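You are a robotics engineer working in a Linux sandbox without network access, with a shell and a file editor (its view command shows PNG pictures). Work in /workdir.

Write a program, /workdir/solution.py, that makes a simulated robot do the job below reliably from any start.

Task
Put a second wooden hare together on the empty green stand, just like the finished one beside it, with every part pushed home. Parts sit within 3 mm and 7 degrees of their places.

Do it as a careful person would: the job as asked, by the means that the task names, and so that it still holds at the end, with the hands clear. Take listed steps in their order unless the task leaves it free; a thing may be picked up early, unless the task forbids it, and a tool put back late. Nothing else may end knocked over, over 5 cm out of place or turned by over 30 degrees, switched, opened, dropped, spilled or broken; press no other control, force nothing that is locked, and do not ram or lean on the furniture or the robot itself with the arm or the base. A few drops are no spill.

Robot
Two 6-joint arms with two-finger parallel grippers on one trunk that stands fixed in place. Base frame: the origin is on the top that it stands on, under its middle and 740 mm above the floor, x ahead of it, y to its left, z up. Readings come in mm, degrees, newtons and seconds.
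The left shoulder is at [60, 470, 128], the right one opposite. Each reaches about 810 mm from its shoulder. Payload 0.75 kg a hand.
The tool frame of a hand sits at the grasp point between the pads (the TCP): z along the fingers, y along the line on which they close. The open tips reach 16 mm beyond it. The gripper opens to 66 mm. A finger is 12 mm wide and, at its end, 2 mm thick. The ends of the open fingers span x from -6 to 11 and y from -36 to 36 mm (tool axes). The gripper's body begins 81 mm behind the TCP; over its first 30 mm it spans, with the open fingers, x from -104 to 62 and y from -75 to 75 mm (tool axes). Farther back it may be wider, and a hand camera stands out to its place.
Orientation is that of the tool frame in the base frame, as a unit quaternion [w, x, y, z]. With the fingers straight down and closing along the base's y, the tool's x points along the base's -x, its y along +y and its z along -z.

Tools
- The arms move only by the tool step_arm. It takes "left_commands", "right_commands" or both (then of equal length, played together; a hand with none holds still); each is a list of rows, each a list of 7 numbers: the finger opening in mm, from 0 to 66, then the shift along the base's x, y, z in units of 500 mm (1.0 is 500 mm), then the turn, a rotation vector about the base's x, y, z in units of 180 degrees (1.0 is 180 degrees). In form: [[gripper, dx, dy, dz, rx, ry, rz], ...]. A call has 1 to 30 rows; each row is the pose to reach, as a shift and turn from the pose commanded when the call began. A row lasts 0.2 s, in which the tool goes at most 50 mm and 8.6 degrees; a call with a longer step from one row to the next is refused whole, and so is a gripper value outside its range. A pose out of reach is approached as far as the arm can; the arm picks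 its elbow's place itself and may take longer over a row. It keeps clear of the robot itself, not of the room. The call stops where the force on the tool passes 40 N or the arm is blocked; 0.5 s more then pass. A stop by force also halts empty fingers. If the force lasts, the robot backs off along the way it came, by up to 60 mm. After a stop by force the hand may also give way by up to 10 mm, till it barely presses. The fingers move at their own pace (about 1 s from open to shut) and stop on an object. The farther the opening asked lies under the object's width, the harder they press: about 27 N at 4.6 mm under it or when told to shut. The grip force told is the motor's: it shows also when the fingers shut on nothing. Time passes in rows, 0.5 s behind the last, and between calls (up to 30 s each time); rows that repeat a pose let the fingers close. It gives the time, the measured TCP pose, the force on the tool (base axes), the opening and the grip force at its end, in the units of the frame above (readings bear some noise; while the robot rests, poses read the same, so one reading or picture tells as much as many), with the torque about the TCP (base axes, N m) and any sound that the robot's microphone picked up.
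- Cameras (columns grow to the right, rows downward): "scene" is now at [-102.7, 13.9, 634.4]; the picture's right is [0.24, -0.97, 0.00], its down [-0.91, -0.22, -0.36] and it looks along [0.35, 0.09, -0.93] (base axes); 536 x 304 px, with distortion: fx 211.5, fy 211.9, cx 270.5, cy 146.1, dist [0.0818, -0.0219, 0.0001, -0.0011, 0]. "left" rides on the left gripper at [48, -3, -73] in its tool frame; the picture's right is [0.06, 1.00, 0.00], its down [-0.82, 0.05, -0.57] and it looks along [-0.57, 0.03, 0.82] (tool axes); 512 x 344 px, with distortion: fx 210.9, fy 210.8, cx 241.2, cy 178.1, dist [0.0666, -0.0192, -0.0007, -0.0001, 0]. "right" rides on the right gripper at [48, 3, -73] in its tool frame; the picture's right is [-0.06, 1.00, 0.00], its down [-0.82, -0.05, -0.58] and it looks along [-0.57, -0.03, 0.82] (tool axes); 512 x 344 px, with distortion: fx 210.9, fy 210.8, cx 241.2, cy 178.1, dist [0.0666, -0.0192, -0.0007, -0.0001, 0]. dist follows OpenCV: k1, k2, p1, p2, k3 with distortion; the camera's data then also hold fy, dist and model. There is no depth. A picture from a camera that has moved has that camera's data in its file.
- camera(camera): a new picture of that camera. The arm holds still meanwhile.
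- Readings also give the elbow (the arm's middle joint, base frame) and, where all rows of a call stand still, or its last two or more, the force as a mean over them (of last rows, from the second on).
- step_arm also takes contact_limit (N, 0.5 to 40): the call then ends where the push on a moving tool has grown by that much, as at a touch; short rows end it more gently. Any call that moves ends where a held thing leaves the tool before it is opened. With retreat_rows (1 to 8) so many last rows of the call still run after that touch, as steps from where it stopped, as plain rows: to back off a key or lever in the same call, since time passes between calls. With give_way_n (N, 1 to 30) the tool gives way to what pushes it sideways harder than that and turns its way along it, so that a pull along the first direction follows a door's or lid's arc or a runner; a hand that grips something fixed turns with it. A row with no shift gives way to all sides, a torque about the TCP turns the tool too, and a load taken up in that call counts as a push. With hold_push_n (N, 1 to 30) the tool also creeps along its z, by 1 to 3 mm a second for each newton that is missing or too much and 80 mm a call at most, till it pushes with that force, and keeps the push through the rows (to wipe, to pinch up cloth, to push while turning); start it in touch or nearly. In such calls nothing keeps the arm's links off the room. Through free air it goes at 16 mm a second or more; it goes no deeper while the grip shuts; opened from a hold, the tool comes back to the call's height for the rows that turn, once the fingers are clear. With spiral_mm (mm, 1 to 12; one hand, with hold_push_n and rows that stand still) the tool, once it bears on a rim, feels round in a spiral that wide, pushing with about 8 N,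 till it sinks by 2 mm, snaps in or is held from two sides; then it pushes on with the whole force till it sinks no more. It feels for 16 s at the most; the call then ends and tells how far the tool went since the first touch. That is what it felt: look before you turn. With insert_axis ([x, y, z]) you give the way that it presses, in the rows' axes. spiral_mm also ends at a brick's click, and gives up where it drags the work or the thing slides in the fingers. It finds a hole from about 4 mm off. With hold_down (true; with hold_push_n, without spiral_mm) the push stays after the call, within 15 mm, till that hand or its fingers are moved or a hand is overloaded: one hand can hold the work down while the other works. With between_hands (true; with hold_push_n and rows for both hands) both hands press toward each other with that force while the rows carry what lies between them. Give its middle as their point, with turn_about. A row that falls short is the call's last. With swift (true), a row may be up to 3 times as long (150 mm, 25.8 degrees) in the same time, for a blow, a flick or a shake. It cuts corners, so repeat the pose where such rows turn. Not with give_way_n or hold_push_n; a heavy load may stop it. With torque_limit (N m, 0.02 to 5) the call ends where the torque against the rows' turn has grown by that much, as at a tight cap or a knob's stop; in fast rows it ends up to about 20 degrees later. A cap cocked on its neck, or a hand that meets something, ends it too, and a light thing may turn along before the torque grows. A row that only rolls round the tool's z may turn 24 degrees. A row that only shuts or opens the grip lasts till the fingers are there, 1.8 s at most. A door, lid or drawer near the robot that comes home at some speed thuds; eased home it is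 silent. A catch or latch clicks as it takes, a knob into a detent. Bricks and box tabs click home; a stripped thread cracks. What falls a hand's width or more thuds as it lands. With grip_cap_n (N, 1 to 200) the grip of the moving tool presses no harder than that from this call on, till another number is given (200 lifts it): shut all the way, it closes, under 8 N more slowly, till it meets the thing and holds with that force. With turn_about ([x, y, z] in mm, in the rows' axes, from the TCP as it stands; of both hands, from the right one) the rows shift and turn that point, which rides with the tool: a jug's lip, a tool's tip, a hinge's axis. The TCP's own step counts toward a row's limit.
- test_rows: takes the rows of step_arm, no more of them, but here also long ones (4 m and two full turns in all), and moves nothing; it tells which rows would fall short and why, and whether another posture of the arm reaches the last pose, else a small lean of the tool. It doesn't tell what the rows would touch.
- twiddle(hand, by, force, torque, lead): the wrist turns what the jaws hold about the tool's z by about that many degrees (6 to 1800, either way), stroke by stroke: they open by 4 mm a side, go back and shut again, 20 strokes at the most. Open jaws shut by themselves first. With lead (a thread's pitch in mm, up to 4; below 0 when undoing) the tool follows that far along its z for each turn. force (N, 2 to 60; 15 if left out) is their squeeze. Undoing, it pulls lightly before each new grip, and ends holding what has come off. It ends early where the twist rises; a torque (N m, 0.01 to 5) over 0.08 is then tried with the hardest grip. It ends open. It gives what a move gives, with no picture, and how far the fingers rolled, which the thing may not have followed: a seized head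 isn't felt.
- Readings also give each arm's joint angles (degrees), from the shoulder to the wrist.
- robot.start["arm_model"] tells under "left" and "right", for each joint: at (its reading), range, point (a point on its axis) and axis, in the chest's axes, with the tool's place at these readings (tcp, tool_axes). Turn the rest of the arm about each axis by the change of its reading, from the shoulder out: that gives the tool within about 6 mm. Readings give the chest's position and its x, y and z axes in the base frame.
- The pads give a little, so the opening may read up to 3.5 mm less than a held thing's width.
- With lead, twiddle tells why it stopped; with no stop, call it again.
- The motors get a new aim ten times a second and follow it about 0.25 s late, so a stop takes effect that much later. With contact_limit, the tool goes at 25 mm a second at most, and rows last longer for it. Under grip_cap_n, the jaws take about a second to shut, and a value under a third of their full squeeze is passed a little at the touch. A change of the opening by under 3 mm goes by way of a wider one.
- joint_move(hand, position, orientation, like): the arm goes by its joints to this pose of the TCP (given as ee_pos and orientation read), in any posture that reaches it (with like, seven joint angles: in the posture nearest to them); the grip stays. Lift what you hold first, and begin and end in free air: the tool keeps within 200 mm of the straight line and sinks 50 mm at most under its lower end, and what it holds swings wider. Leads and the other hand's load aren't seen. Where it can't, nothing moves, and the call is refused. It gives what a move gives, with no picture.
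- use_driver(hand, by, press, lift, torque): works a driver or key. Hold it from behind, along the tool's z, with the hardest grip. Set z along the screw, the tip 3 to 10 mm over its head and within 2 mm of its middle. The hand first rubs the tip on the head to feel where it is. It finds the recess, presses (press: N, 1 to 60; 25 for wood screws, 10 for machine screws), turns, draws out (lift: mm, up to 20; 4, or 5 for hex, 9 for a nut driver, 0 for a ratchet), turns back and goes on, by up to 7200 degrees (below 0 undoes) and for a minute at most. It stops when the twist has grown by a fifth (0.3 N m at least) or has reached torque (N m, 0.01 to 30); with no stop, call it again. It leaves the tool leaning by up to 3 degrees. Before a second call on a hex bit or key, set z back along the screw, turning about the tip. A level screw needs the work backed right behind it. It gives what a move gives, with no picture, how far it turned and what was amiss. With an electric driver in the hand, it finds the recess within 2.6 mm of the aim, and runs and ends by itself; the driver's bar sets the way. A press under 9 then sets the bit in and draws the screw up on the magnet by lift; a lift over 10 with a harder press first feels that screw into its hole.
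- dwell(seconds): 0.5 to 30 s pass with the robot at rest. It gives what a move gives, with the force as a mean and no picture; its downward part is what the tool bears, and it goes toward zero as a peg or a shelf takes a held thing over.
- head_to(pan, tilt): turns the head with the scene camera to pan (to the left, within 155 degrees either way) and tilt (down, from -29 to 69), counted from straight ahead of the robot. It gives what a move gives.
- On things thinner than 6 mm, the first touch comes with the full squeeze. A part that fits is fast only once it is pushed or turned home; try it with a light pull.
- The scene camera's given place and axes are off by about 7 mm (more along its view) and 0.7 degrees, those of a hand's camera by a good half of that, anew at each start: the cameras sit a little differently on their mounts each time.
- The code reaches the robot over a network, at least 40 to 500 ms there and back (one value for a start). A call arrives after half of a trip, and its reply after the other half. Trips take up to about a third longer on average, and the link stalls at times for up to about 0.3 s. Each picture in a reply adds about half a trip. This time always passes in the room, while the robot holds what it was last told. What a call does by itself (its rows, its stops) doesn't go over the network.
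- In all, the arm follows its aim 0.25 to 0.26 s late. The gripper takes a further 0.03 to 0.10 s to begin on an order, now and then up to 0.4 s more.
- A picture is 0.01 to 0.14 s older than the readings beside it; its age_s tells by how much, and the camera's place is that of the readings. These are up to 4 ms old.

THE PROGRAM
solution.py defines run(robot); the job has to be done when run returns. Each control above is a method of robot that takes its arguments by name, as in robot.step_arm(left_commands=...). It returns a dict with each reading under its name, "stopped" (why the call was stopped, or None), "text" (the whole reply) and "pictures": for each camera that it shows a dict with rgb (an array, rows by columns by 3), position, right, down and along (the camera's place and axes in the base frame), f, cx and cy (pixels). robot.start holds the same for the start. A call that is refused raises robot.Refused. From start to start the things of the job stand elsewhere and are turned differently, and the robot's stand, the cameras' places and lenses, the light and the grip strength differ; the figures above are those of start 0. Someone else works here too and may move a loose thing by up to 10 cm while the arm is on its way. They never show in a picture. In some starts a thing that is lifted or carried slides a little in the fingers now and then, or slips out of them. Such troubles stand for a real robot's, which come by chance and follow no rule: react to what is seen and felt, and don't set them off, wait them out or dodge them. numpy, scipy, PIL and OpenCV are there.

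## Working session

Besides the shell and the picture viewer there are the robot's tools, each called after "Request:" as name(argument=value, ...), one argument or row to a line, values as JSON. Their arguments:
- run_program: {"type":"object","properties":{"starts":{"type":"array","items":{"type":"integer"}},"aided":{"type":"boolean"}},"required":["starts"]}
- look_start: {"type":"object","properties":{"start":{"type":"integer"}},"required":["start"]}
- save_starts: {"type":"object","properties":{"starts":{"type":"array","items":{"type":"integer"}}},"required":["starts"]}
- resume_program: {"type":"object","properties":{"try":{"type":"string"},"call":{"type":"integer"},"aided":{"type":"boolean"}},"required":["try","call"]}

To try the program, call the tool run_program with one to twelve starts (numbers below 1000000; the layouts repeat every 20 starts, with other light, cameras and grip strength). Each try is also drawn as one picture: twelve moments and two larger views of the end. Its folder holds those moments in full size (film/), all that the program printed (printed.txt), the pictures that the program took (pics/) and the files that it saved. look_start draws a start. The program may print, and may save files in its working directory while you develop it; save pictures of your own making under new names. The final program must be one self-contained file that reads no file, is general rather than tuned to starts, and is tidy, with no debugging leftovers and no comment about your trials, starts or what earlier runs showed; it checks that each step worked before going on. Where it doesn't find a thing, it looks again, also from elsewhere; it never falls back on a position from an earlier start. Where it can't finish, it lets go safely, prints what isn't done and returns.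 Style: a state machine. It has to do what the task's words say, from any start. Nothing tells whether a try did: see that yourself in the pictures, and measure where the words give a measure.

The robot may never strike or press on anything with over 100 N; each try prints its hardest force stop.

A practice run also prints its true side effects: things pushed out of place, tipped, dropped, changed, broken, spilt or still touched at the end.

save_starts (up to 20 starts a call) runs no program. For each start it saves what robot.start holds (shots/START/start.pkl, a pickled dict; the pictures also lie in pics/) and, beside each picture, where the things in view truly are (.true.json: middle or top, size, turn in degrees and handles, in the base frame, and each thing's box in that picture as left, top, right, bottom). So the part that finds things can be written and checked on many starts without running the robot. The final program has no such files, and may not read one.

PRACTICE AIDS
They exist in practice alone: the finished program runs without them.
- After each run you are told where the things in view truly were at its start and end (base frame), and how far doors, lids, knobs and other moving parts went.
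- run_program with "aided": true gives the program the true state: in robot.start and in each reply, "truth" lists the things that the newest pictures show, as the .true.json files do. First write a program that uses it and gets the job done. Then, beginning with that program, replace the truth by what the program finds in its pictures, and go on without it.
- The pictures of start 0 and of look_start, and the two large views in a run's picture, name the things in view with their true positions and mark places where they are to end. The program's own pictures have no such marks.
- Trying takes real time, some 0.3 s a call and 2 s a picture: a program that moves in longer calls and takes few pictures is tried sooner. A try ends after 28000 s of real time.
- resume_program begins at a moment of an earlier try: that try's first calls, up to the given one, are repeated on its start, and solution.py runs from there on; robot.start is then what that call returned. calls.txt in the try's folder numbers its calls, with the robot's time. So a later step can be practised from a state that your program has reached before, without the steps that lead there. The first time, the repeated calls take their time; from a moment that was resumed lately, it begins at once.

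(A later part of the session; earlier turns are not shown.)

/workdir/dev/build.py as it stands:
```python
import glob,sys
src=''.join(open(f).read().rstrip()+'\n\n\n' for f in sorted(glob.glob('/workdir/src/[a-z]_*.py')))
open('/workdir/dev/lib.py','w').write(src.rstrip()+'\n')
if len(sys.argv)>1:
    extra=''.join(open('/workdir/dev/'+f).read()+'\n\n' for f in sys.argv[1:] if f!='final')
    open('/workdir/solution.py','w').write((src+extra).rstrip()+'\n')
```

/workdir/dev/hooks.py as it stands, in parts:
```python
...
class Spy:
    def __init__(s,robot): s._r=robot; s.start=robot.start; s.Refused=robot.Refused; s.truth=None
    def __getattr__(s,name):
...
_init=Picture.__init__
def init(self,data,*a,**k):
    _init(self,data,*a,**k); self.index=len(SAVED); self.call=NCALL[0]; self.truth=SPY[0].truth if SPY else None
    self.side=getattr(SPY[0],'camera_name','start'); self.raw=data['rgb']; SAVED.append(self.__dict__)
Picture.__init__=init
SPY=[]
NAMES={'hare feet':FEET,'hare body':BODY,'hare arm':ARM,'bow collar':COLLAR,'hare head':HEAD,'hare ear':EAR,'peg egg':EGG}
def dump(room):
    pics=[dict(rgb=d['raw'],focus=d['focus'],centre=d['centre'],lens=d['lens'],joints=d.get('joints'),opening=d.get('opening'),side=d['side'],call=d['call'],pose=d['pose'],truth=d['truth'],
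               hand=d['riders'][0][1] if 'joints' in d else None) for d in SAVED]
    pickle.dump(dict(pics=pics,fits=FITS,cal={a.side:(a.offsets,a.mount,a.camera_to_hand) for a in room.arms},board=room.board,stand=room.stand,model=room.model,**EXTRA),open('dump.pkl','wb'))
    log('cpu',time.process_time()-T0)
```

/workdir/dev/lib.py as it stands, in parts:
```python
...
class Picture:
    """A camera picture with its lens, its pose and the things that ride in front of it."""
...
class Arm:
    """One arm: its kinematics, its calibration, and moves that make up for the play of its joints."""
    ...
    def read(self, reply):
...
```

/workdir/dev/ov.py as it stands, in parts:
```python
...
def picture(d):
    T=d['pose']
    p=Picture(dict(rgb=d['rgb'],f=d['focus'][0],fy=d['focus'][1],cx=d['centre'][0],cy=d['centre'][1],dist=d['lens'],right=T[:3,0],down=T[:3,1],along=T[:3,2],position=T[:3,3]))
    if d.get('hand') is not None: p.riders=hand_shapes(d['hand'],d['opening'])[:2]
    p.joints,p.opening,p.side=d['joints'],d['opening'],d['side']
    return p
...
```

Request:
run_program(
  starts=[40,41,43,44,48],
  aided=true,
)

```text
start 40: the program crashed; ended at 0 s after 0 calls; force stops 0; side effects: none; picture: runs/013_start40/film.png
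truly, at the start (base frame, mm): hare feet middle [100.0, 60.0, 11.0], turned 13.0 degrees; hare body middle [369.0, -246.0, 27.0], turned 89.0 degrees; hare arm middle [113.0, -40.0, 26.0], turned 74.0 degrees; hare arm middle [213.0, 148.0, 26.0], turned 124.0 degrees; bow collar middle [116.0, -276.0, 10.0], turned -102.0 degrees; hare head middle [304.0, 40.0, 20.0], turned -70.0 degrees; hare ear middle [150.0, 128.0, 39.0], turned 90.0 degrees; hare ear middle [150.0, 180.0, 39.0], turned 90.0 degrees; peg egg middle [336.0, -156.0, 22.0], turned -92.0 degrees; hare stand middle [190.0, 20.0, 27.0], turned 90.0 degrees; project board middle [195.0, 20.0, 10.0], turned 90.0 degrees; finished wooden hare middle [190.0, 282.0, 98.0], turned 90.0 degrees
truly, at the end (base frame, mm): hare feet middle [100.0, 60.0, 11.0], turned 13.0 degrees; hare body middle [369.0, -246.0, 27.0], turned 89.0 degrees; hare arm middle [113.0, -40.0, 26.0], turned 74.0 degrees; hare arm middle [213.0, 148.0, 26.0], turned 124.0 degrees; bow collar middle [116.0, -276.0, 10.0], turned -102.0 degrees; hare head middle [304.0, 40.0, 20.0], turned -70.0 degrees; hare ear middle [150.0, 128.0, 39.0], turned 90.0 degrees; hare ear middle [150.0, 180.0, 39.0], turned 90.0 degrees; peg egg middle [336.0, -156.0, 22.0], turned -92.0 degrees; hare stand middle [190.0, 20.0, 27.0], turned 90.0 degrees; project board middle [195.0, 20.0, 10.0], turned 90.0 degrees; finished wooden hare middle [190.0, 282.0, 98.0], turned 90.0 degrees
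      ~~~~~~~^^^^^^^^^^^^^^^^^^^^^^^^^^^^^^^^^^^^
  File "solution.py", line 755, in glide
    return self.follow(self.line(hand, step), **options)
                       ~~~~~~~~~^^^^^^^^^^^^
  File "solution.py", line 751, in line
    raise Blocked("out of reach")
<run_path>.Blocked: out of reach

Traceback (most recent call last):
  File "solution.py", line 1193, in run
    finally: dump(room)
             ~~~~^^^^^^
  File "solution.py", line 1169, in dump
    pickle.dump(dict(pics=pics,fits=FITS,cal={a.side:(a.offsets,a.mount,a.camera_to_hand) for a in room.arms},board=room.board,stand=room.stand,model=room.model,**EXTRA),open('dump.pkl','wb'))
    ~~~~~~~~~~~^^^^^^^^^^^^^^^^^^^^^^^^^^^^^^^^^^^^^^^^^^^^^^^^^^^^^^^^^^^^^^^^^^^^^^^^^^^^^^^^^^^^^^^^^^^^^^^^^^^^^^^^^^^^^^^^^^^^^^^^^^^^^^^^^^^^^^^^^^^^^^^^^^^^^^^^^^^^^^^^^^^^^^^^^^^^^^^^^
AttributeError: Can't get local object 'Spy.__getattr__.<locals>.f'

start 41: the program crashed; ended at 257 s after 109 calls; force stops 0; side effects: none; picture: runs/013_start41/film.png
truly, at the start (base frame, mm): hare feet middle [86.0, 114.0, 5.0], turned 179.0 degrees; hare body middle [446.0, -227.0, 22.0], turned -116.0 degrees; hare arm middle [297.0, -193.0, 26.0], turned -107.0 degrees; hare arm middle [168.0, 201.0, 26.0], turned -62.0 degrees; bow collar middle [393.0, 127.0, 4.0], turned 12.0 degrees; hare head middle [182.0, -50.0, 23.0], turned -147.0 degrees; hare ear middle [200.0, 178.0, 39.0], turned 90.0 degrees; hare ear middle [200.0, 230.0, 39.0], turned 90.0 degrees; peg egg middle [380.0, -36.0, 22.0], turned 117.0 degrees; finished wooden hare middle [240.0, 332.0, 98.0], turned 90.0 degrees; hare stand middle [240.0, 70.0, 27.0], turned 90.0 degrees; project board middle [245.0, 70.0, 10.0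], turned 90.0 degrees
truly, at the end (base frame, mm): hare feet middle [86.0, 114.0, 5.0], turned 179.0 degrees; hare body middle [446.0, -227.0, 22.0], turned -116.0 degrees; hare arm middle [297.0, -193.0, 26.0], turned -107.0 degrees; hare arm middle [168.0, 201.0, 26.0], turned -62.0 degrees; bow collar middle [393.0, 127.0, 4.0], turned 12.0 degrees; hare head middle [182.0, -50.0, 23.0], turned -147.0 degrees; hare ear middle [200.0, 178.0, 39.0], turned 90.0 degrees; hare ear middle [200.0, 230.0, 39.0], turned 90.0 degrees; peg egg middle [380.0, -36.0, 22.0], turned 117.0 degrees; finished wooden hare middle [240.0, 332.0, 98.0], turned 90.0 degrees; hare stand middle [240.0, 70.0, 27.0], turned 90.0 degrees; project board middle [245.0, 70.0, 10.0], turned 90.0 degrees; egg-shaped soap middle [130.0, -590.0, 9.0], turned 10.0 degrees
Traceback (most recent call last):
  File "solution.py", line 1193, in run
    finally: dump(room)
             ~~~~^^^^^^
  File "solution.py", line 1169, in dump
    pickle.dump(dict(pics=pics,fits=FITS,cal={a.side:(a.offsets,a.mount,a.camera_to_hand) for a in room.arms},board=room.board,stand=room.stand,model=room.model,**EXTRA),open('dump.pkl','wb'))
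    ~~~~~~~~~~~^^^^^^^^^^^^^^^^^^^^^^^^^^^^^^^^^^^^^^^^^^^^^^^^^^^^^^^^^^^^^^^^^^^^^^^^^^^^^^^^^^^^^^^^^^^^^^^^^^^^^^^^^^^^^^^^^^^^^^^^^^^^^^^^^^^^^^^^^^^^^^^^^^^^^^^^^^^^^^^^^^^^^^^^^^^^^^^^^
AttributeError: Can't get local object 'Spy.__getattr__.<locals>.f'

start 43: the program crashed; ended at 0 s after 0 calls; force stops 0; side effects: none; picture: runs/013_start43/film.png
truly, at the start (base frame, mm): hare feet middle [294.0, 74.0, 10.0], turned 30.0 degrees; hare body middle [2.0, -199.0, 28.0], turned -60.0 degrees; hare arm middle [218.0, -342.0, 9.0], turned -5.0 degrees; hare arm middle [74.0, -116.0, 20.0], turned 22.0 degrees; bow collar middle [198.0, -102.0, 10.0], turned -6.0 degrees; hare head middle [305.0, -259.0, 20.0], turned 28.0 degrees; hare ear middle [150.0, 128.0, 39.0], turned 90.0 degrees; hare ear middle [150.0, 180.0, 39.0], turned 90.0 degrees; peg egg middle [327.0, -34.0, 22.0], turned 165.0 degrees; hare stand middle [190.0, 20.0, 27.0], turned 90.0 degrees; project board middle [195.0, 20.0, 10.0], turned 90.0 degrees; finished wooden hare middle [190.0, 282.0, 98.0], turned 90.0 degrees
truly, at the end (base frame, mm): hare feet middle [294.0, 74.0, 10.0], turned 30.0 degrees; hare body middle [2.0, -199.0, 28.0], turned -60.0 degrees; hare arm middle [218.0, -342.0, 9.0], turned -5.0 degrees; hare arm middle [74.0, -116.0, 20.0], turned 22.0 degrees; bow collar middle [198.0, -102.0, 10.0], turned -6.0 degrees; hare head middle [305.0, -259.0, 20.0], turned 28.0 degrees; hare ear middle [150.0, 128.0, 39.0], turned 90.0 degrees; hare ear middle [150.0, 180.0, 39.0], turned 90.0 degrees; peg egg middle [327.0, -34.0, 22.0], turned 165.0 degrees; hare stand middle [190.0, 20.0, 27.0], turned 90.0 degrees; project board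 middle [195.0, 20.0, 10.0], turned 90.0 degrees; finished wooden hare middle [190.0, 282.0, 98.0], turned 90.0 degrees
      ~~~~~~~^^^^^^^^^^^^^^^^^^^^^^^^^^^^^^^^^^^^
  File "solution.py", line 755, in glide
    return self.follow(self.line(hand, step), **options)
                       ~~~~~~~~~^^^^^^^^^^^^
  File "solution.py", line 751, in line
    raise Blocked("out of reach")
<run_path>.Blocked: out of reach

Traceback (most recent call last):
  File "solution.py", line 1193, in run
    finally: dump(room)
             ~~~~^^^^^^
  File "solution.py", line 1169, in dump
    pickle.dump(dict(pics=pics,fits=FITS,cal={a.side:(a.offsets,a.mount,a.camera_to_hand) for a in room.arms},board=room.board,stand=room.stand,model=room.model,**EXTRA),open('dump.pkl','wb'))
    ~~~~~~~~~~~^^^^^^^^^^^^^^^^^^^^^^^^^^^^^^^^^^^^^^^^^^^^^^^^^^^^^^^^^^^^^^^^^^^^^^^^^^^^^^^^^^^^^^^^^^^^^^^^^^^^^^^^^^^^^^^^^^^^^^^^^^^^^^^^^^^^^^^^^^^^^^^^^^^^^^^^^^^^^^^^^^^^^^^^^^^^^^^^^
AttributeError: Can't get local object 'Spy.__getattr__.<locals>.f'

start 44: the program crashed; ended at 248 s after 110 calls; force stops 0; side effects: none; picture: runs/013_start44/film.png
truly, at the start (base frame, mm): hare feet middle [149.0, -312.0, 10.0], turned 109.0 degrees; hare body middle [52.0, -120.0, 42.0], turned -100.0 degrees; hare arm middle [369.0, -125.0, 20.0], turned 48.0 degrees; hare arm middle [329.0, 39.0, 20.0], turned 103.0 degrees; bow collar middle [241.0, -125.0, 10.0], turned -110.0 degrees; hare head middle [298.0, -26.0, 21.0], turned -54.0 degrees; hare ear middle [150.0, 128.0, 39.0], turned 90.0 degrees; hare ear middle [150.0, 180.0, 39.0], turned 90.0 degrees; peg egg middle [326.0, 254.0, 22.0], turned 170.0 degrees; hare stand middle [190.0, 20.0, 27.0], turned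 90.0 degrees; project board middle [195.0, 20.0, 10.0], turned 90.0 degrees; finished wooden hare middle [190.0, 282.0, 98.0], turned 90.0 degrees
truly, at the end (base frame, mm): hare feet middle [149.0, -312.0, 10.0], turned 109.0 degrees; hare body middle [52.0, -120.0, 42.0], turned -100.0 degrees; hare arm middle [369.0, -125.0, 20.0], turned 48.0 degrees; hare arm middle [329.0, 39.0, 20.0], turned 103.0 degrees; bow collar middle [241.0, -125.0, 10.0], turned -110.0 degrees; hare head middle [298.0, -26.0, 21.0], turned -54.0 degrees; hare ear middle [150.0, 128.0, 39.0], turned 90.0 degrees; hare ear middle [150.0, 180.0, 39.0], turned 90.0 degrees; peg egg middle [326.0, 254.0, 22.0], turned 170.0 degrees; finished wooden hare middle [190.0, 282.0, 98.0], turned 90.0 degrees; project board middle [195.0, 20.0, 10.0], turned 90.0 degrees; hare stand middle [190.0, 20.0, 27.0], turned 90.0 degrees; egg-shaped soap middle [80.0, -640.0, 9.0], turned 10.0 degrees
Traceback (most recent call last):
  File "solution.py", line 1193, in run
    finally: dump(room)
             ~~~~^^^^^^
  File "solution.py", line 1169, in dump
    pickle.dump(dict(pics=pics,fits=FITS,cal={a.side:(a.offsets,a.mount,a.camera_to_hand) for a in room.arms},board=room.board,stand=room.stand,model=room.model,**EXTRA),open('dump.pkl','wb'))
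    ~~~~~~~~~~~^^^^^^^^^^^^^^^^^^^^^^^^^^^^^^^^^^^^^^^^^^^^^^^^^^^^^^^^^^^^^^^^^^^^^^^^^^^^^^^^^^^^^^^^^^^^^^^^^^^^^^^^^^^^^^^^^^^^^^^^^^^^^^^^^^^^^^^^^^^^^^^^^^^^^^^^^^^^^^^^^^^^^^^^^^^^^^^^^
AttributeError: Can't get local object 'Spy.__getattr__.<locals>.f'

start 48: the program crashed; ended at 0 s after 0 calls; force stops 0; side effects: none; picture: runs/013_start48/film.png
truly, at the start (base frame, mm): hare feet middle [344.0, -173.0, 5.0], turned 44.0 degrees; hare body middle [224.0, -112.0, 48.0], turned -63.0 degrees; hare arm middle [63.0, -20.0, 9.0], turned 100.0 degrees; hare arm middle [335.0, 4.0, 20.0], turned 110.0 degrees; bow collar middle [155.0, -315.0, 9.0], turned -79.0 degrees; hare head middle [317.0, -303.0, 17.0], turned -35.0 degrees; hare ear middle [150.0, 128.0, 39.0], turned 90.0 degrees; hare ear middle [150.0, 180.0, 39.0], turned 90.0 degrees; peg egg middle [65.0, 82.0, 22.0], turned -168.0 degrees; hare stand middle [190.0, 20.0, 27.0], turned 90.0 degrees; project board middle [195.0, 20.0, 10.0], turned 90.0 degrees; finished wooden hare middle [190.0, 282.0, 98.0], turned 90.0 degrees
truly, at the end (base frame, mm): hare feet middle [344.0, -173.0, 5.0], turned 44.0 degrees; hare body middle [224.0, -112.0, 48.0], turned -63.0 degrees; hare arm middle [63.0, -20.0, 9.0], turned 100.0 degrees; hare arm middle [335.0, 4.0, 20.0], turned 110.0 degrees; bow collar middle [155.0, -315.0, 9.0], turned -79.0 degrees; hare head middle [317.0, -303.0, 17.0], turned -35.0 degrees; hare ear middle [150.0, 128.0, 39.0], turned 90.0 degrees; hare ear middle [150.0, 180.0, 39.0], turned 90.0 degrees; peg egg middle [65.0, 82.0, 22.0], turned -168.0 degrees; hare stand middle [190.0, 20.0, 27.0], turned 90.0 degrees; project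 board middle [195.0, 20.0, 10.0], turned 90.0 degrees; finished wooden hare middle [190.0, 282.0, 98.0], turned 90.0 degrees
      ~~~~~~~^^^^^^^^^^^^^^^^^^^^^^^^^^^^^^^^^^^^
  File "solution.py", line 755, in glide
    return self.follow(self.line(hand, step), **options)
                       ~~~~~~~~~^^^^^^^^^^^^
  File "solution.py", line 751, in line
    raise Blocked("out of reach")
<run_path>.Blocked: out of reach

Traceback (most recent call last):
  File "solution.py", line 1193, in run
    finally: dump(room)
             ~~~~^^^^^^
  File "solution.py", line 1169, in dump
    pickle.dump(dict(pics=pics,fits=FITS,cal={a.side:(a.offsets,a.mount,a.camera_to_hand) for a in room.arms},board=room.board,stand=room.stand,model=room.model,**EXTRA),open('dump.pkl','wb'))
    ~~~~~~~~~~~^^^^^^^^^^^^^^^^^^^^^^^^^^^^^^^^^^^^^^^^^^^^^^^^^^^^^^^^^^^^^^^^^^^^^^^^^^^^^^^^^^^^^^^^^^^^^^^^^^^^^^^^^^^^^^^^^^^^^^^^^^^^^^^^^^^^^^^^^^^^^^^^^^^^^^^^^^^^^^^^^^^^^^^^^^^^^^^^^
AttributeError: Can't get local object 'Spy.__getattr__.<locals>.f'
```

```bash
cd /workdir/dev; sed -i "s/s.Refused=robot.Refused; s.truth=None/s.Refused=robot.Refused; s.truth=None; s.camera_name='start'/" hooks.py; sed -i '/for a in room.arms: a.glide/d' x2.py; cut -c1-200 ../runs/013_start41/log.txt; python build.py hooks.py x2.py; python -m pyflakes --version
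```

```text
[6] stands True [231.2  76.2   0. ] h0.7 t0.0
[38] stand [233.9  69.3   0. ] h-0.1 t0.0 model [234.8 331.2   0. ] h-0.1 t0.0 board [239.5  69.6   0. ] h-0.1 t0.0 [[240.0, 70.0, 27.0]]
[44] body [ 446. -227.   22.] [('right', 19), ('right', 20), ('right', 21)]
[51] arm [ 297. -193.   26.] [('right', 22), ('right', 23), ('right', 24)]
[59] head [182. -50.  23.] [('left', 25), ('left', 26), ('right', 27)]
[68] egg [380. -36.  22.] [('left', 28), ('right', 29), ('left', 30)]
[76] feet [ 86. 114.   5.] [('left', 31), ('left', 32), ('right', 33)]
[84] collar [393. 127.   4.] [('left', 34), ('left', 35), ('left', 36)]
[93] ear [200. 178.  39.] [('left', 37), ('right', 38), ('left', 39)]
[102] arm [168. 201.  26.] [('left', 40), ('right', 41), ('left', 42)]
[109] ear [200. 230.  39.] [('left', 43), ('left', 44), ('left', 45)]
python3.13: No module named pyflakes
```

Request:
run_program(
  starts=[40,41,43,44,45,46,48,50,53,56,58,59],
  aided=true,
)

```text
start 40: the program ran to its end; ended at 325 s after 103 calls; force stops 0; side effects: none; picture: runs/014_start40/film.png
truly, at the start (base frame, mm): hare feet middle [100.0, 60.0, 11.0], turned 13.0 degrees; hare body middle [369.0, -246.0, 27.0], turned 89.0 degrees; hare arm middle [113.0, -40.0, 26.0], turned 74.0 degrees; hare arm middle [213.0, 148.0, 26.0], turned 124.0 degrees; bow collar middle [116.0, -276.0, 10.0], turned -102.0 degrees; hare head middle [304.0, 40.0, 20.0], turned -70.0 degrees; hare ear middle [150.0, 128.0, 39.0], turned 90.0 degrees; hare ear middle [150.0, 180.0, 39.0], turned 90.0 degrees; peg egg middle [336.0, -156.0, 22.0], turned -92.0 degrees; hare stand middle [190.0, 20.0, 27.0], turned 90.0 degrees; project board middle [195.0, 20.0, 10.0],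 turned 90.0 degrees; finished wooden hare middle [190.0, 282.0, 98.0], turned 90.0 degrees
truly, at the end (base frame, mm): hare feet middle [100.0, 60.0, 11.0], turned 13.0 degrees; hare body middle [369.0, -246.0, 27.0], turned 89.0 degrees; hare arm middle [113.0, -40.0, 26.0], turned 74.0 degrees; hare arm middle [213.0, 148.0, 26.0], turned 124.0 degrees; bow collar middle [116.0, -276.0, 10.0], turned -102.0 degrees; hare head middle [304.0, 40.0, 20.0], turned -70.0 degrees; hare ear middle [150.0, 128.0, 39.0], turned 90.0 degrees; hare ear middle [150.0, 180.0, 39.0], turned 90.0 degrees; peg egg middle [336.0, -156.0, 22.0], turned -92.0 degrees; finished wooden hare middle [190.0, 282.0, 98.0], turned 90.0 degrees; hare stand middle [190.0, 20.0, 27.0], turned 90.0 degrees; project board middle [195.0, 20.0, 10.0], turned 90.0 degrees; egg-shaped soap middle [80.0, -640.0, 9.0], turned 10.0 degrees

start 41: the simulator could not run this start; take another

start 43: the simulator could not run this start; take another

start 44: the program ran to its end; ended at 344 s after 103 calls; force stops 0; side effects: none; picture: runs/014_start44/film.png
truly, at the start (base frame, mm): hare feet middle [149.0, -312.0, 10.0], turned 109.0 degrees; hare body middle [52.0, -120.0, 42.0], turned -100.0 degrees; hare arm middle [369.0, -125.0, 20.0], turned 48.0 degrees; hare arm middle [329.0, 39.0, 20.0], turned 103.0 degrees; bow collar middle [241.0, -125.0, 10.0], turned -110.0 degrees; hare head middle [298.0, -26.0, 21.0], turned -54.0 degrees; hare ear middle [150.0, 128.0, 39.0], turned 90.0 degrees; hare ear middle [150.0, 180.0, 39.0], turned 90.0 degrees; peg egg middle [326.0, 254.0, 22.0], turned 170.0 degrees; hare stand middle [190.0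, 20.0, 27.0], turned 90.0 degrees; project board middle [195.0, 20.0, 10.0], turned 90.0 degrees; finished wooden hare middle [190.0, 282.0, 98.0], turned 90.0 degrees
truly, at the end (base frame, mm): hare feet middle [149.0, -312.0, 10.0], turned 109.0 degrees; hare body middle [52.0, -120.0, 42.0], turned -100.0 degrees; hare arm middle [369.0, -125.0, 20.0], turned 48.0 degrees; hare arm middle [329.0, 39.0, 20.0], turned 103.0 degrees; bow collar middle [231.0, -74.0, 10.0], turned -112.0 degrees; hare head middle [298.0, -25.0, 21.0], turned -53.0 degrees; hare ear middle [150.0, 128.0, 39.0], turned 90.0 degrees; hare ear middle [150.0, 180.0, 39.0], turned 90.0 degrees; peg egg middle [326.0, 254.0, 22.0], turned 170.0 degrees; finished wooden hare middle [190.0, 282.0, 98.0], turned 90.0 degrees; project board middle [195.0, 20.0, 10.0], turned 90.0 degrees; hare stand middle [190.0, 20.0, 27.0], turned 90.0 degrees; egg-shaped soap middle [80.0, -640.0, 9.0], turned 10.0 degrees

start 45: the simulator could not run this start; take another

start 46: the simulator could not run this start; take another

start 48: the program did not end by itself; ended at 153 s after 75 calls; force stops 0; side effects: none; picture: runs/014_start48/film.png
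truly, at the start (base frame, mm): hare feet middle [344.0, -173.0, 5.0], turned 44.0 degrees; hare body middle [224.0, -112.0, 48.0], turned -63.0 degrees; hare arm middle [63.0, -20.0, 9.0], turned 100.0 degrees; hare arm middle [335.0, 4.0, 20.0], turned 110.0 degrees; bow collar middle [155.0, -315.0, 9.0], turned -79.0 degrees; hare head middle [317.0, -303.0, 17.0], turned -35.0 degrees; hare ear middle [150.0, 128.0, 39.0], turned 90.0 degrees; hare ear middle [150.0, 180.0, 39.0], turned 90.0 degrees; peg egg middle [65.0, 82.0, 22.0], turned -168.0 degrees; hare stand middle [190.0, 20.0, 27.0], turned 90.0 degrees; project board middle [195.0, 20.0, 10.0], turned 90.0 degrees; finished wooden hare middle [190.0, 282.0, 98.0], turned 90.0 degrees
truly, at the end (base frame, mm): hare feet middle [344.0, -173.0, 5.0], turned 44.0 degrees; hare body middle [224.0, -112.0, 48.0], turned -63.0 degrees; hare arm middle [63.0, -20.0, 9.0], turned 100.0 degrees; hare arm middle [335.0, 4.0, 20.0], turned 110.0 degrees; bow collar middle [155.0, -315.0, 9.0], turned -79.0 degrees; hare head middle [317.0, -303.0, 17.0], turned -35.0 degrees; hare ear middle [150.0, 128.0, 39.0], turned 90.0 degrees; hare ear middle [150.0, 180.0, 39.0], turned 90.0 degrees; peg egg middle [65.0, 82.0, 22.0], turned -168.0 degrees; hare stand middle [190.0, 20.0, 27.0], turned 90.0 degrees; project board middle [195.0, 20.0, 10.0], turned 90.0 degrees; finished wooden hare middle [190.0, 282.0, 98.0], turned 90.0 degrees

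start 50: the program ran to its end; ended at 310 s after 104 calls; force stops 0; side effects: none; picture: runs/014_start50/film.png
truly, at the start (base frame, mm): hare feet middle [85.0, -233.0, 8.0], turned 170.0 degrees; hare body middle [367.0, -241.0, 28.0], turned 91.0 degrees; hare arm middle [67.0, -155.0, 20.0], turned -49.0 degrees; hare arm middle [178.0, -190.0, 26.0], turned -147.0 degrees; bow collar middle [221.0, -297.0, 10.0], turned -123.0 degrees; hare head middle [338.0, -36.0, 17.0], turned 32.0 degrees; hare ear middle [150.0, 128.0, 39.0], turned 90.0 degrees; hare ear middle [150.0, 180.0, 39.0], turned 90.0 degrees; peg egg middle [339.0, 78.0, 22.0], turned 21.0 degrees; hare stand middle [190.0, 20.0, 27.0], turned 90.0 degrees; project board middle [195.0, 20.0, 10.0], turned 90.0 degrees; finished wooden hare middle [190.0, 282.0, 98.0], turned 90.0 degrees
truly, at the end (base frame, mm): hare feet middle [85.0, -233.0, 8.0], turned 170.0 degrees; hare body middle [367.0, -241.0, 28.0], turned 91.0 degrees; hare arm middle [67.0, -155.0, 20.0], turned -49.0 degrees; hare arm middle [178.0, -190.0, 26.0], turned -147.0 degrees; bow collar middle [221.0, -297.0, 10.0], turned -123.0 degrees; hare head middle [338.0, -36.0, 17.0], turned 32.0 degrees; hare ear middle [150.0, 128.0, 39.0], turned 90.0 degrees; hare ear middle [150.0, 180.0, 39.0], turned 90.0 degrees; peg egg middle [339.0, 78.0, 22.0], turned 21.0 degrees; finished wooden hare middle [190.0, 282.0, 98.0], turned 90.0 degrees; project board middle [195.0, 20.0, 10.0], turned 90.0 degrees; hare stand middle [190.0, 20.0, 27.0], turned 90.0 degrees; egg-shaped soap middle [80.0, -640.0, 9.0], turned 10.0 degrees

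start 53: the simulator could not run this start; take another

start 56: the simulator could not run this start; take another

start 58: the program ran to its end; ended at 295 s after 103 calls; force stops 0; side effects: none; picture: runs/014_start58/film.png
truly, at the start (base frame, mm): hare feet middle [102.0, -155.0, 5.0], turned 133.0 degrees; hare body middle [332.0, 263.0, 48.0], turned 1.0 degrees; hare arm middle [323.0, -202.0, 26.0], turned 61.0 degrees; hare arm middle [367.0, 161.0, 11.0], turned 29.0 degrees; bow collar middle [344.0, -141.0, 9.0], turned -119.0 degrees; hare head middle [369.0, -33.0, 17.0], turned 85.0 degrees; hare ear middle [200.0, 178.0, 39.0], turned 90.0 degrees; hare ear middle [200.0, 230.0, 39.0], turned 90.0 degrees; peg egg middle [422.0, 170.0, 13.0], turned 74.0 degrees; hare stand middle [240.0, 70.0, 27.0], turned 90.0 degrees; project board middle [245.0, 70.0, 10.0], turned 90.0 degrees; finished wooden hare middle [240.0, 332.0, 98.0], turned 90.0 degrees
truly, at the end (base frame, mm): hare feet middle [102.0, -155.0, 5.0], turned 133.0 degrees; hare body middle [332.0, 263.0, 48.0], turned 1.0 degrees; hare arm middle [323.0, -202.0, 26.0], turned 61.0 degrees; hare arm middle [367.0, 161.0, 11.0], turned 29.0 degrees; bow collar middle [344.0, -141.0, 9.0], turned -119.0 degrees; hare head middle [369.0, -33.0, 17.0], turned 85.0 degrees; hare ear middle [200.0, 178.0, 39.0], turned 90.0 degrees; hare ear middle [200.0, 230.0, 39.0], turned 90.0 degrees; peg egg middle [422.0, 170.0, 13.0], turned 74.0 degrees; finished wooden hare middle [240.0, 332.0, 98.0], turned 90.0 degrees; project board middle [245.0, 70.0, 10.0], turned 90.0 degrees; hare stand middle [240.0, 70.0, 27.0], turned 90.0 degrees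; egg-shaped soap middle [130.0, -590.0, 9.0], turned 10.0 degrees

start 59: the simulator could not run this start; take another
```

```bash
cd /workdir; ls runs | grep 014; tail -3 runs/014_start48/log.txt runs/014_start48/printed.txt | cut -c1-200; ls runs/014_start41 runs/014_start48; free -m; cat /sys/fs/cgroup/memory.events /sys/fs/cgroup/memory.max /sys/fs/cgroup/memory.peak 2>/dev/null; grep -h -e 'stand \[' -e cpu runs/014*/log.txt; df -h /workdir | tail -1; du -sh runs
```

```text
014_start40
014_start41
014_start43
014_start44
014_start45
014_start46
014_start48
014_start50
014_start53
014_start56
014_start58
014_start59
runs/014_start41:
log.txt
pics
printed.txt
solution.py

runs/014_start48:
calls.txt
film
film.png
log.txt
pics
printed.txt
solution.py
               total        used        free      shared  buff/cache   available
Mem:            3984         347        3508          13         350        3637
Swap:              0           0           0
[38] stand [189.1  21.    0. ] h0.3 t0.0 model [187.4 283.2   0. ] h0.7 t0.0 board [192.6  24.2   0. ] h0.8 t0.0 [[190.0, 20.0, 27.0]]
[103] cpu 120.86769268399999
[36] stand [233.1  69.2   0. ] h-0.0 t0.0 model [234.1 331.5   0. ] h0.3 t0.0 board [238.9  69.1   0. ] h-0.2 t0.0 [[240.0, 70.0, 27.0]]
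[38] stand [190.  22.   0.] h0.8 t0.0 model [186.2 284.    0. ] h0.8 t0.0 board [195.1  25.9   0. ] h0.8 t0.0 [[190.0, 20.0, 27.0]]
[38] stand [187.5  21.1   0. ] h0.5 t0.0 model [185.2 283.5   0. ] h0.4 t0.0 board [192.6  24.7   0. ] h0.5 t0.0 [[190.0, 20.0, 27.0]]
[103] cpu 127.83382041200001
[36] stand [193.8  18.6   0. ] h-0.1 t0.0 model [194.4 280.8   0. ] h-0.5 t0.0 board [199.   22.2   0. ] h-0.1 t0.0 []
[36] stand [243.8  22.4   0. ] h0.8 t0.0 model [239.7 284.9   0. ] h1.2 t0.0 board [249.3  26.5   0. ] h0.8 t0.0 [[240.0, 20.0, 27.0]]
[38] stand [186.6  21.4   0. ] h-0.1 t0.0 model [186.9 283.7   0. ] h0.0 t0.0 board [189.9  24.7   0. ] h0.3 t0.0 [[190.0, 20.0, 27.0]]
[38] stand [190.9  22.5   0. ] h0.2 t0.0 model [189.9 284.7   0. ] h-0.1 t0.0 board [196.2  26.4   0. ] h0.2 t0.0 [[190.0, 20.0, 27.0]]
[104] cpu 124.784115258
[36] stand [250.1  17.    0. ] h-0.1 t0.0 model [250.4 279.    0. ] h-0.3 t0.0 board [255.5  20.4   0. ] h-0.1 t0.0 [[240.0, 20.0, 27.0]]
[36] stand [241.   71.4   0. ] h-0.2 t0.0 model [242.1 333.8   0. ] h-0.5 t0.0 board [245.3  75.    0. ] h0.4 t0.0 [[240.0, 70.0, 27.0]]
[36] stand [243.8  69.9   0. ] h-0.3 t0.0 model [245.1 331.6   0. ] h0.3 t0.0 board [248.9  72.8   0. ] h0.2 t0.0 [[240.0, 70.0, 27.0]]
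[103] cpu 128.845101833
[36] stand [181.4  75.    0. ] h0.5 t0.0 model [178.6 336.9   0. ] h0.7 t0.0 board [186.9  78.8   0. ] h0.6 t0.0 [[190.0, 70.0, 27.0]]
/dev/vda        252G  2.7G   79G   4% /
1.3G	runstail: option used in invalid context -- 3
```

```bash
cd /workdir/dev; python - <<'E'
s=open('hooks.py').read()
s=s.replace("""    _init(self,data,*a,**k); self.index=len(SAVED); self.call=NCALL[0]; self.truth=SPY[0].truth if SPY else None
    self.side=getattr(SPY[0],'camera_name','start'); self.raw=data['rgb']; SAVED.append(self.__dict__)
Picture.__init__=init
""","""    _init(self,data,*a,**k); self.index=len(SAVED); self.side=SPY[0].camera_name
    SAVED.append(dict(rgb=cv2.imencode('.png',data['rgb'])[1],focus=self.focus,centre=self.centre,lens=self.lens,joints=None,opening=None,side=self.side,call=NCALL[0],pose=self.pose,truth=SPY[0].truth,hand=None))
Picture.__init__=init
_place=Arm.place
def place(self,p):
    _place(self,p); SAVED[p.index].update(joints=p.joints,opening=p.opening,pose=p.pose,hand=p.riders[0][1]); return p
Arm.place=place
""")
i=s.index("    pics=[dict("); j=s.index("    pickle.dump(")
s=s[:i]+s[j:].replace("pics=pics","pics=SAVED")
open('hooks.py','w').write(s)
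s=open('ov.py').read()
s=s.replace("p=Picture(dict(rgb=d['rgb'],","p=Picture(dict(rgb=d['rgb'] if d['rgb'].ndim==3 else cv2.imdecode(d['rgb'],1),")
open('ov.py','w').write(s)
E
python build.py hooks.py x2.py; rm -rf ../runs/013_* ../runs/014_start{41,43,45,46,48,53,56,59}
```

```text
(no output)
```

Request:
run_program(
  starts=[61,63,65,66,68,76],
  aided=true,
)

```text
start 61: the program ran to its end; ended at 260 s after 107 calls; force stops 0; side effects: none; picture: runs/015_start61/film.png
truly, at the start (base frame, mm): hare feet middle [86.0, 114.0, 5.0], turned 179.0 degrees; hare body middle [446.0, -227.0, 22.0], turned -116.0 degrees; hare arm middle [297.0, -193.0, 26.0], turned -107.0 degrees; hare arm middle [168.0, 201.0, 26.0], turned -62.0 degrees; bow collar middle [393.0, 127.0, 4.0], turned 12.0 degrees; hare head middle [182.0, -50.0, 23.0], turned -147.0 degrees; hare ear middle [200.0, 178.0, 39.0], turned 90.0 degrees; hare ear middle [200.0, 230.0, 39.0], turned 90.0 degrees; peg egg middle [380.0, -36.0, 22.0], turned 117.0 degrees; hare stand middle [240.0, 70.0, 27.0], turned 90.0 degrees; finished wooden hare middle [240.0, 332.0, 98.0], turned 90.0 degrees; project board middle [245.0, 70.0, 10.0], turned 90.0 degrees
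truly, at the end (base frame, mm): hare feet middle [86.0, 114.0, 5.0], turned 179.0 degrees; hare body middle [446.0, -227.0, 22.0], turned -116.0 degrees; hare arm middle [297.0, -193.0, 26.0], turned -107.0 degrees; hare arm middle [168.0, 201.0, 26.0], turned -62.0 degrees; bow collar middle [393.0, 127.0, 4.0], turned 12.0 degrees; hare head middle [211.0, -145.0, 23.0], turned -138.0 degrees; hare ear middle [200.0, 178.0, 39.0], turned 90.0 degrees; hare ear middle [200.0, 230.0, 39.0], turned 90.0 degrees; peg egg middle [380.0, -36.0, 22.0], turned 117.0 degrees; hare stand middle [240.0, 70.0, 27.0], turned 90.0 degrees; project board middle [245.0, 70.0, 10.0], turned 90.0 degrees; finished wooden hare middle [240.0, 332.0, 98.0], turned 90.0 degrees; egg-shaped soap middle [130.0, -590.0, 9.0], turned 10.0 degrees

start 63: the program ran to its end; ended at 255 s after 106 calls; force stops 0; side effects: none; picture: runs/015_start63/film.png
truly, at the start (base frame, mm): hare feet middle [294.0, 73.0, 10.0], turned 30.0 degrees; hare body middle [2.0, -199.0, 28.0], turned -60.0 degrees; hare arm middle [218.0, -342.0, 9.0], turned -5.0 degrees; hare arm middle [74.0, -116.0, 20.0], turned 22.0 degrees; bow collar middle [198.0, -102.0, 10.0], turned -7.0 degrees; hare head middle [305.0, -259.0, 20.0], turned 28.0 degrees; hare ear middle [150.0, 128.0, 39.0], turned 90.0 degrees; hare ear middle [150.0, 180.0, 39.0], turned 90.0 degrees; peg egg middle [327.0, -34.0, 22.0], turned 165.0 degrees; hare stand middle [190.0, 20.0, 27.0], turned 90.0 degrees; project board middle [195.0, 20.0, 10.0], turned 90.0 degrees; finished wooden hare middle [190.0, 282.0, 98.0], turned 90.0 degrees
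truly, at the end (base frame, mm): hare feet middle [294.0, 73.0, 10.0], turned 30.0 degrees; hare body middle [2.0, -199.0, 28.0], turned -60.0 degrees; hare arm middle [218.0, -342.0, 9.0], turned -5.0 degrees; hare arm middle [74.0, -116.0, 20.0], turned 22.0 degrees; bow collar middle [198.0, -102.0, 10.0], turned -7.0 degrees; hare head middle [305.0, -259.0, 20.0], turned 28.0 degrees; hare ear middle [150.0, 128.0, 39.0], turned 90.0 degrees; hare ear middle [150.0, 180.0, 39.0], turned 90.0 degrees; peg egg middle [327.0, -34.0, 22.0], turned 165.0 degrees; finished wooden hare middle [190.0, 282.0, 98.0], turned 90.0 degrees; hare stand middle [190.0, 20.0, 27.0], turned 90.0 degrees; project board middle [195.0, 20.0, 10.0], turned 90.0 degrees; egg-shaped soap middle [80.0, -640.0, 9.0], turned 10.0 degrees

start 65: the program ran to its end; ended at 304 s after 110 calls; force stops 0; side effects: none; picture: runs/015_start65/film.png
truly, at the start (base frame, mm): hare feet middle [144.0, -279.0, 11.0], turned 16.0 degrees; hare body middle [368.0, 85.0, 22.0], turned -151.0 degrees; hare arm middle [72.0, -94.0, 9.0], turned -101.0 degrees; hare arm middle [48.0, 178.0, 20.0], turned -56.0 degrees; bow collar middle [171.0, -178.0, 10.0], turned -88.0 degrees; hare head middle [331.0, -201.0, 17.0], turned -126.0 degrees; hare ear middle [150.0, 128.0, 39.0], turned 90.0 degrees; hare ear middle [150.0, 180.0, 39.0], turned 90.0 degrees; peg egg middle [244.0, -120.0, 28.0], turned 42.0 degrees; finished wooden hare middle [190.0, 282.0, 98.0], turned 90.0 degrees
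truly, at the end (base frame, mm): hare feet middle [144.0, -279.0, 11.0], turned 16.0 degrees; hare body middle [368.0, 85.0, 22.0], turned -151.0 degrees; hare arm middle [72.0, -94.0, 9.0], turned -101.0 degrees; hare arm middle [48.0, 178.0, 20.0], turned -56.0 degrees; bow collar middle [171.0, -178.0, 10.0], turned -88.0 degrees; hare head middle [331.0, -201.0, 17.0], turned -126.0 degrees; hare ear middle [150.0, 128.0, 39.0], turned 90.0 degrees; hare ear middle [150.0, 180.0, 39.0], turned 90.0 degrees; peg egg middle [244.0, -120.0, 28.0], turned 42.0 degrees; finished wooden hare middle [190.0, 282.0, 98.0], turned 90.0 degrees; hare stand middle [190.0, 20.0, 27.0], turned 90.0 degrees; project board middle [195.0, 20.0, 10.0], turned 90.0 degrees; egg-shaped soap middle [80.0, -640.0, 9.0], turned 10.0 degrees

start 66: the program ran to its end; ended at 232 s after 101 calls; force stops 0; side effects: none; picture: runs/015_start66/film.png
truly, at the start (base frame, mm): hare feet middle [358.0, 30.0, 8.0], turned 139.0 degrees; hare body middle [97.0, 145.0, 42.0], turned -50.0 degrees; hare arm middle [339.0, -236.0, 26.0], turned -125.0 degrees; hare arm middle [104.0, 52.0, 9.0], turned -92.0 degrees; bow collar middle [201.0, -117.0, 10.0], turned 158.0 degrees; hare head middle [282.0, -104.0, 23.0], turned -96.0 degrees; hare ear middle [200.0, 128.0, 39.0], turned 90.0 degrees; hare ear middle [200.0, 180.0, 39.0], turned 90.0 degrees; peg egg middle [115.0, 263.0, 22.0], turned 107.0 degrees; finished wooden hare middle [240.0, 282.0, 98.0], turned 90.0 degrees; hare stand middle [240.0, 20.0, 27.0], turned 90.0 degrees; project board middle [245.0, 20.0, 10.0], turned 90.0 degrees
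truly, at the end (base frame, mm): hare feet middle [358.0, 30.0, 8.0], turned 139.0 degrees; hare body middle [97.0, 145.0, 42.0], turned -50.0 degrees; hare arm middle [339.0, -236.0, 26.0], turned -125.0 degrees; hare arm middle [104.0, 52.0, 9.0], turned -92.0 degrees; bow collar middle [201.0, -117.0, 10.0], turned 158.0 degrees; hare head middle [282.0, -104.0, 23.0], turned -96.0 degrees; hare ear middle [200.0, 128.0, 39.0], turned 90.0 degrees; hare ear middle [200.0, 180.0, 39.0], turned 90.0 degrees; peg egg middle [115.0, 263.0, 22.0], turned 107.0 degrees; finished wooden hare middle [240.0, 282.0, 98.0], turned 90.0 degrees; project board middle [245.0, 20.0, 10.0], turned 90.0 degrees; hare stand middle [240.0, 20.0, 27.0], turned 90.0 degrees; egg-shaped soap middle [130.0, -640.0, 9.0], turned 10.0 degrees; masking tape middle [-170.0, 580.0, 13.0], turned -70.0 degrees

start 68: the program ran to its end; ended at 253 s after 106 calls; force stops 0; side effects: none; picture: runs/015_start68/film.png
truly, at the start (base frame, mm): hare feet middle [344.0, -173.0, 5.0], turned 44.0 degrees; hare body middle [224.0, -112.0, 48.0], turned -63.0 degrees; hare arm middle [63.0, -20.0, 9.0], turned 100.0 degrees; hare arm middle [335.0, 4.0, 20.0], turned 110.0 degrees; bow collar middle [155.0, -315.0, 9.0], turned -79.0 degrees; hare head middle [317.0, -303.0, 17.0], turned -35.0 degrees; hare ear middle [150.0, 128.0, 39.0], turned 90.0 degrees; hare ear middle [150.0, 180.0, 39.0], turned 90.0 degrees; peg egg middle [65.0, 82.0, 22.0], turned -168.0 degrees; hare stand middle [190.0, 20.0, 27.0], turned 90.0 degrees; project board middle [195.0, 20.0, 10.0], turned 90.0 degrees; finished wooden hare middle [190.0, 282.0, 98.0], turned 90.0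 degrees
truly, at the end (base frame, mm): hare feet middle [344.0, -173.0, 5.0], turned 44.0 degrees; hare body middle [224.0, -112.0, 48.0], turned -63.0 degrees; hare arm middle [63.0, -20.0, 9.0], turned 100.0 degrees; hare arm middle [335.0, 4.0, 20.0], turned 110.0 degrees; bow collar middle [155.0, -315.0, 9.0], turned -79.0 degrees; hare head middle [317.0, -303.0, 17.0], turned -35.0 degrees; hare ear middle [150.0, 128.0, 39.0], turned 90.0 degrees; hare ear middle [150.0, 180.0, 39.0], turned 90.0 degrees; peg egg middle [65.0, 82.0, 22.0], turned -168.0 degrees; finished wooden hare middle [190.0, 282.0, 98.0], turned 90.0 degrees; hare stand middle [190.0, 20.0, 27.0], turned 90.0 degrees; project board middle [195.0, 20.0, 10.0], turned 90.0 degrees; egg-shaped soap middle [80.0, -640.0, 9.0], turned 10.0 degrees

start 76: the program ran to its end; ended at 235 s after 102 calls; force stops 0; side effects: none; picture: runs/015_start76/film.png
truly, at the start (base frame, mm): hare feet middle [194.0, -268.0, 9.0], turned -78.0 degrees; hare body middle [211.0, -362.0, 22.0], turned 126.0 degrees; hare arm middle [418.0, 31.0, 20.0], turned -178.0 degrees; hare arm middle [366.0, 280.0, 11.0], turned 60.0 degrees; bow collar middle [399.0, 145.0, 4.0], turned 21.0 degrees; hare head middle [230.0, -68.0, 23.0], turned 172.0 degrees; hare ear middle [200.0, 178.0, 39.0], turned 90.0 degrees; hare ear middle [200.0, 230.0, 39.0], turned 90.0 degrees; peg egg middle [152.0, 48.0, 28.0], turned -43.0 degrees; finished wooden hare middle [240.0, 332.0, 98.0], turned 90.0 degrees; hare stand middle [240.0, 70.0, 27.0], turned 90.0 degrees; project board middle [245.0, 70.0, 10.0], turned 90.0 degrees
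truly, at the end (base frame, mm): hare feet middle [194.0, -268.0, 9.0], turned -78.0 degrees; hare body middle [211.0, -362.0, 22.0], turned 126.0 degrees; hare arm middle [418.0, 31.0, 20.0], turned -178.0 degrees; hare arm middle [366.0, 280.0, 11.0], turned 60.0 degrees; bow collar middle [399.0, 145.0, 4.0], turned 21.0 degrees; hare head middle [230.0, -68.0, 23.0], turned 172.0 degrees; hare ear middle [200.0, 178.0, 39.0], turned 90.0 degrees; hare ear middle [200.0, 230.0, 39.0], turned 90.0 degrees; peg egg middle [152.0, 48.0, 28.0], turned -43.0 degrees; finished wooden hare middle [240.0, 332.0, 98.0], turned 90.0 degrees; project board middle [245.0, 70.0, 10.0], turned 90.0 degrees; hare stand middle [240.0, 70.0, 27.0], turned 90.0 degrees; egg-shaped soap middle [130.0, -590.0, 9.0], turned 10.0 degrees
```

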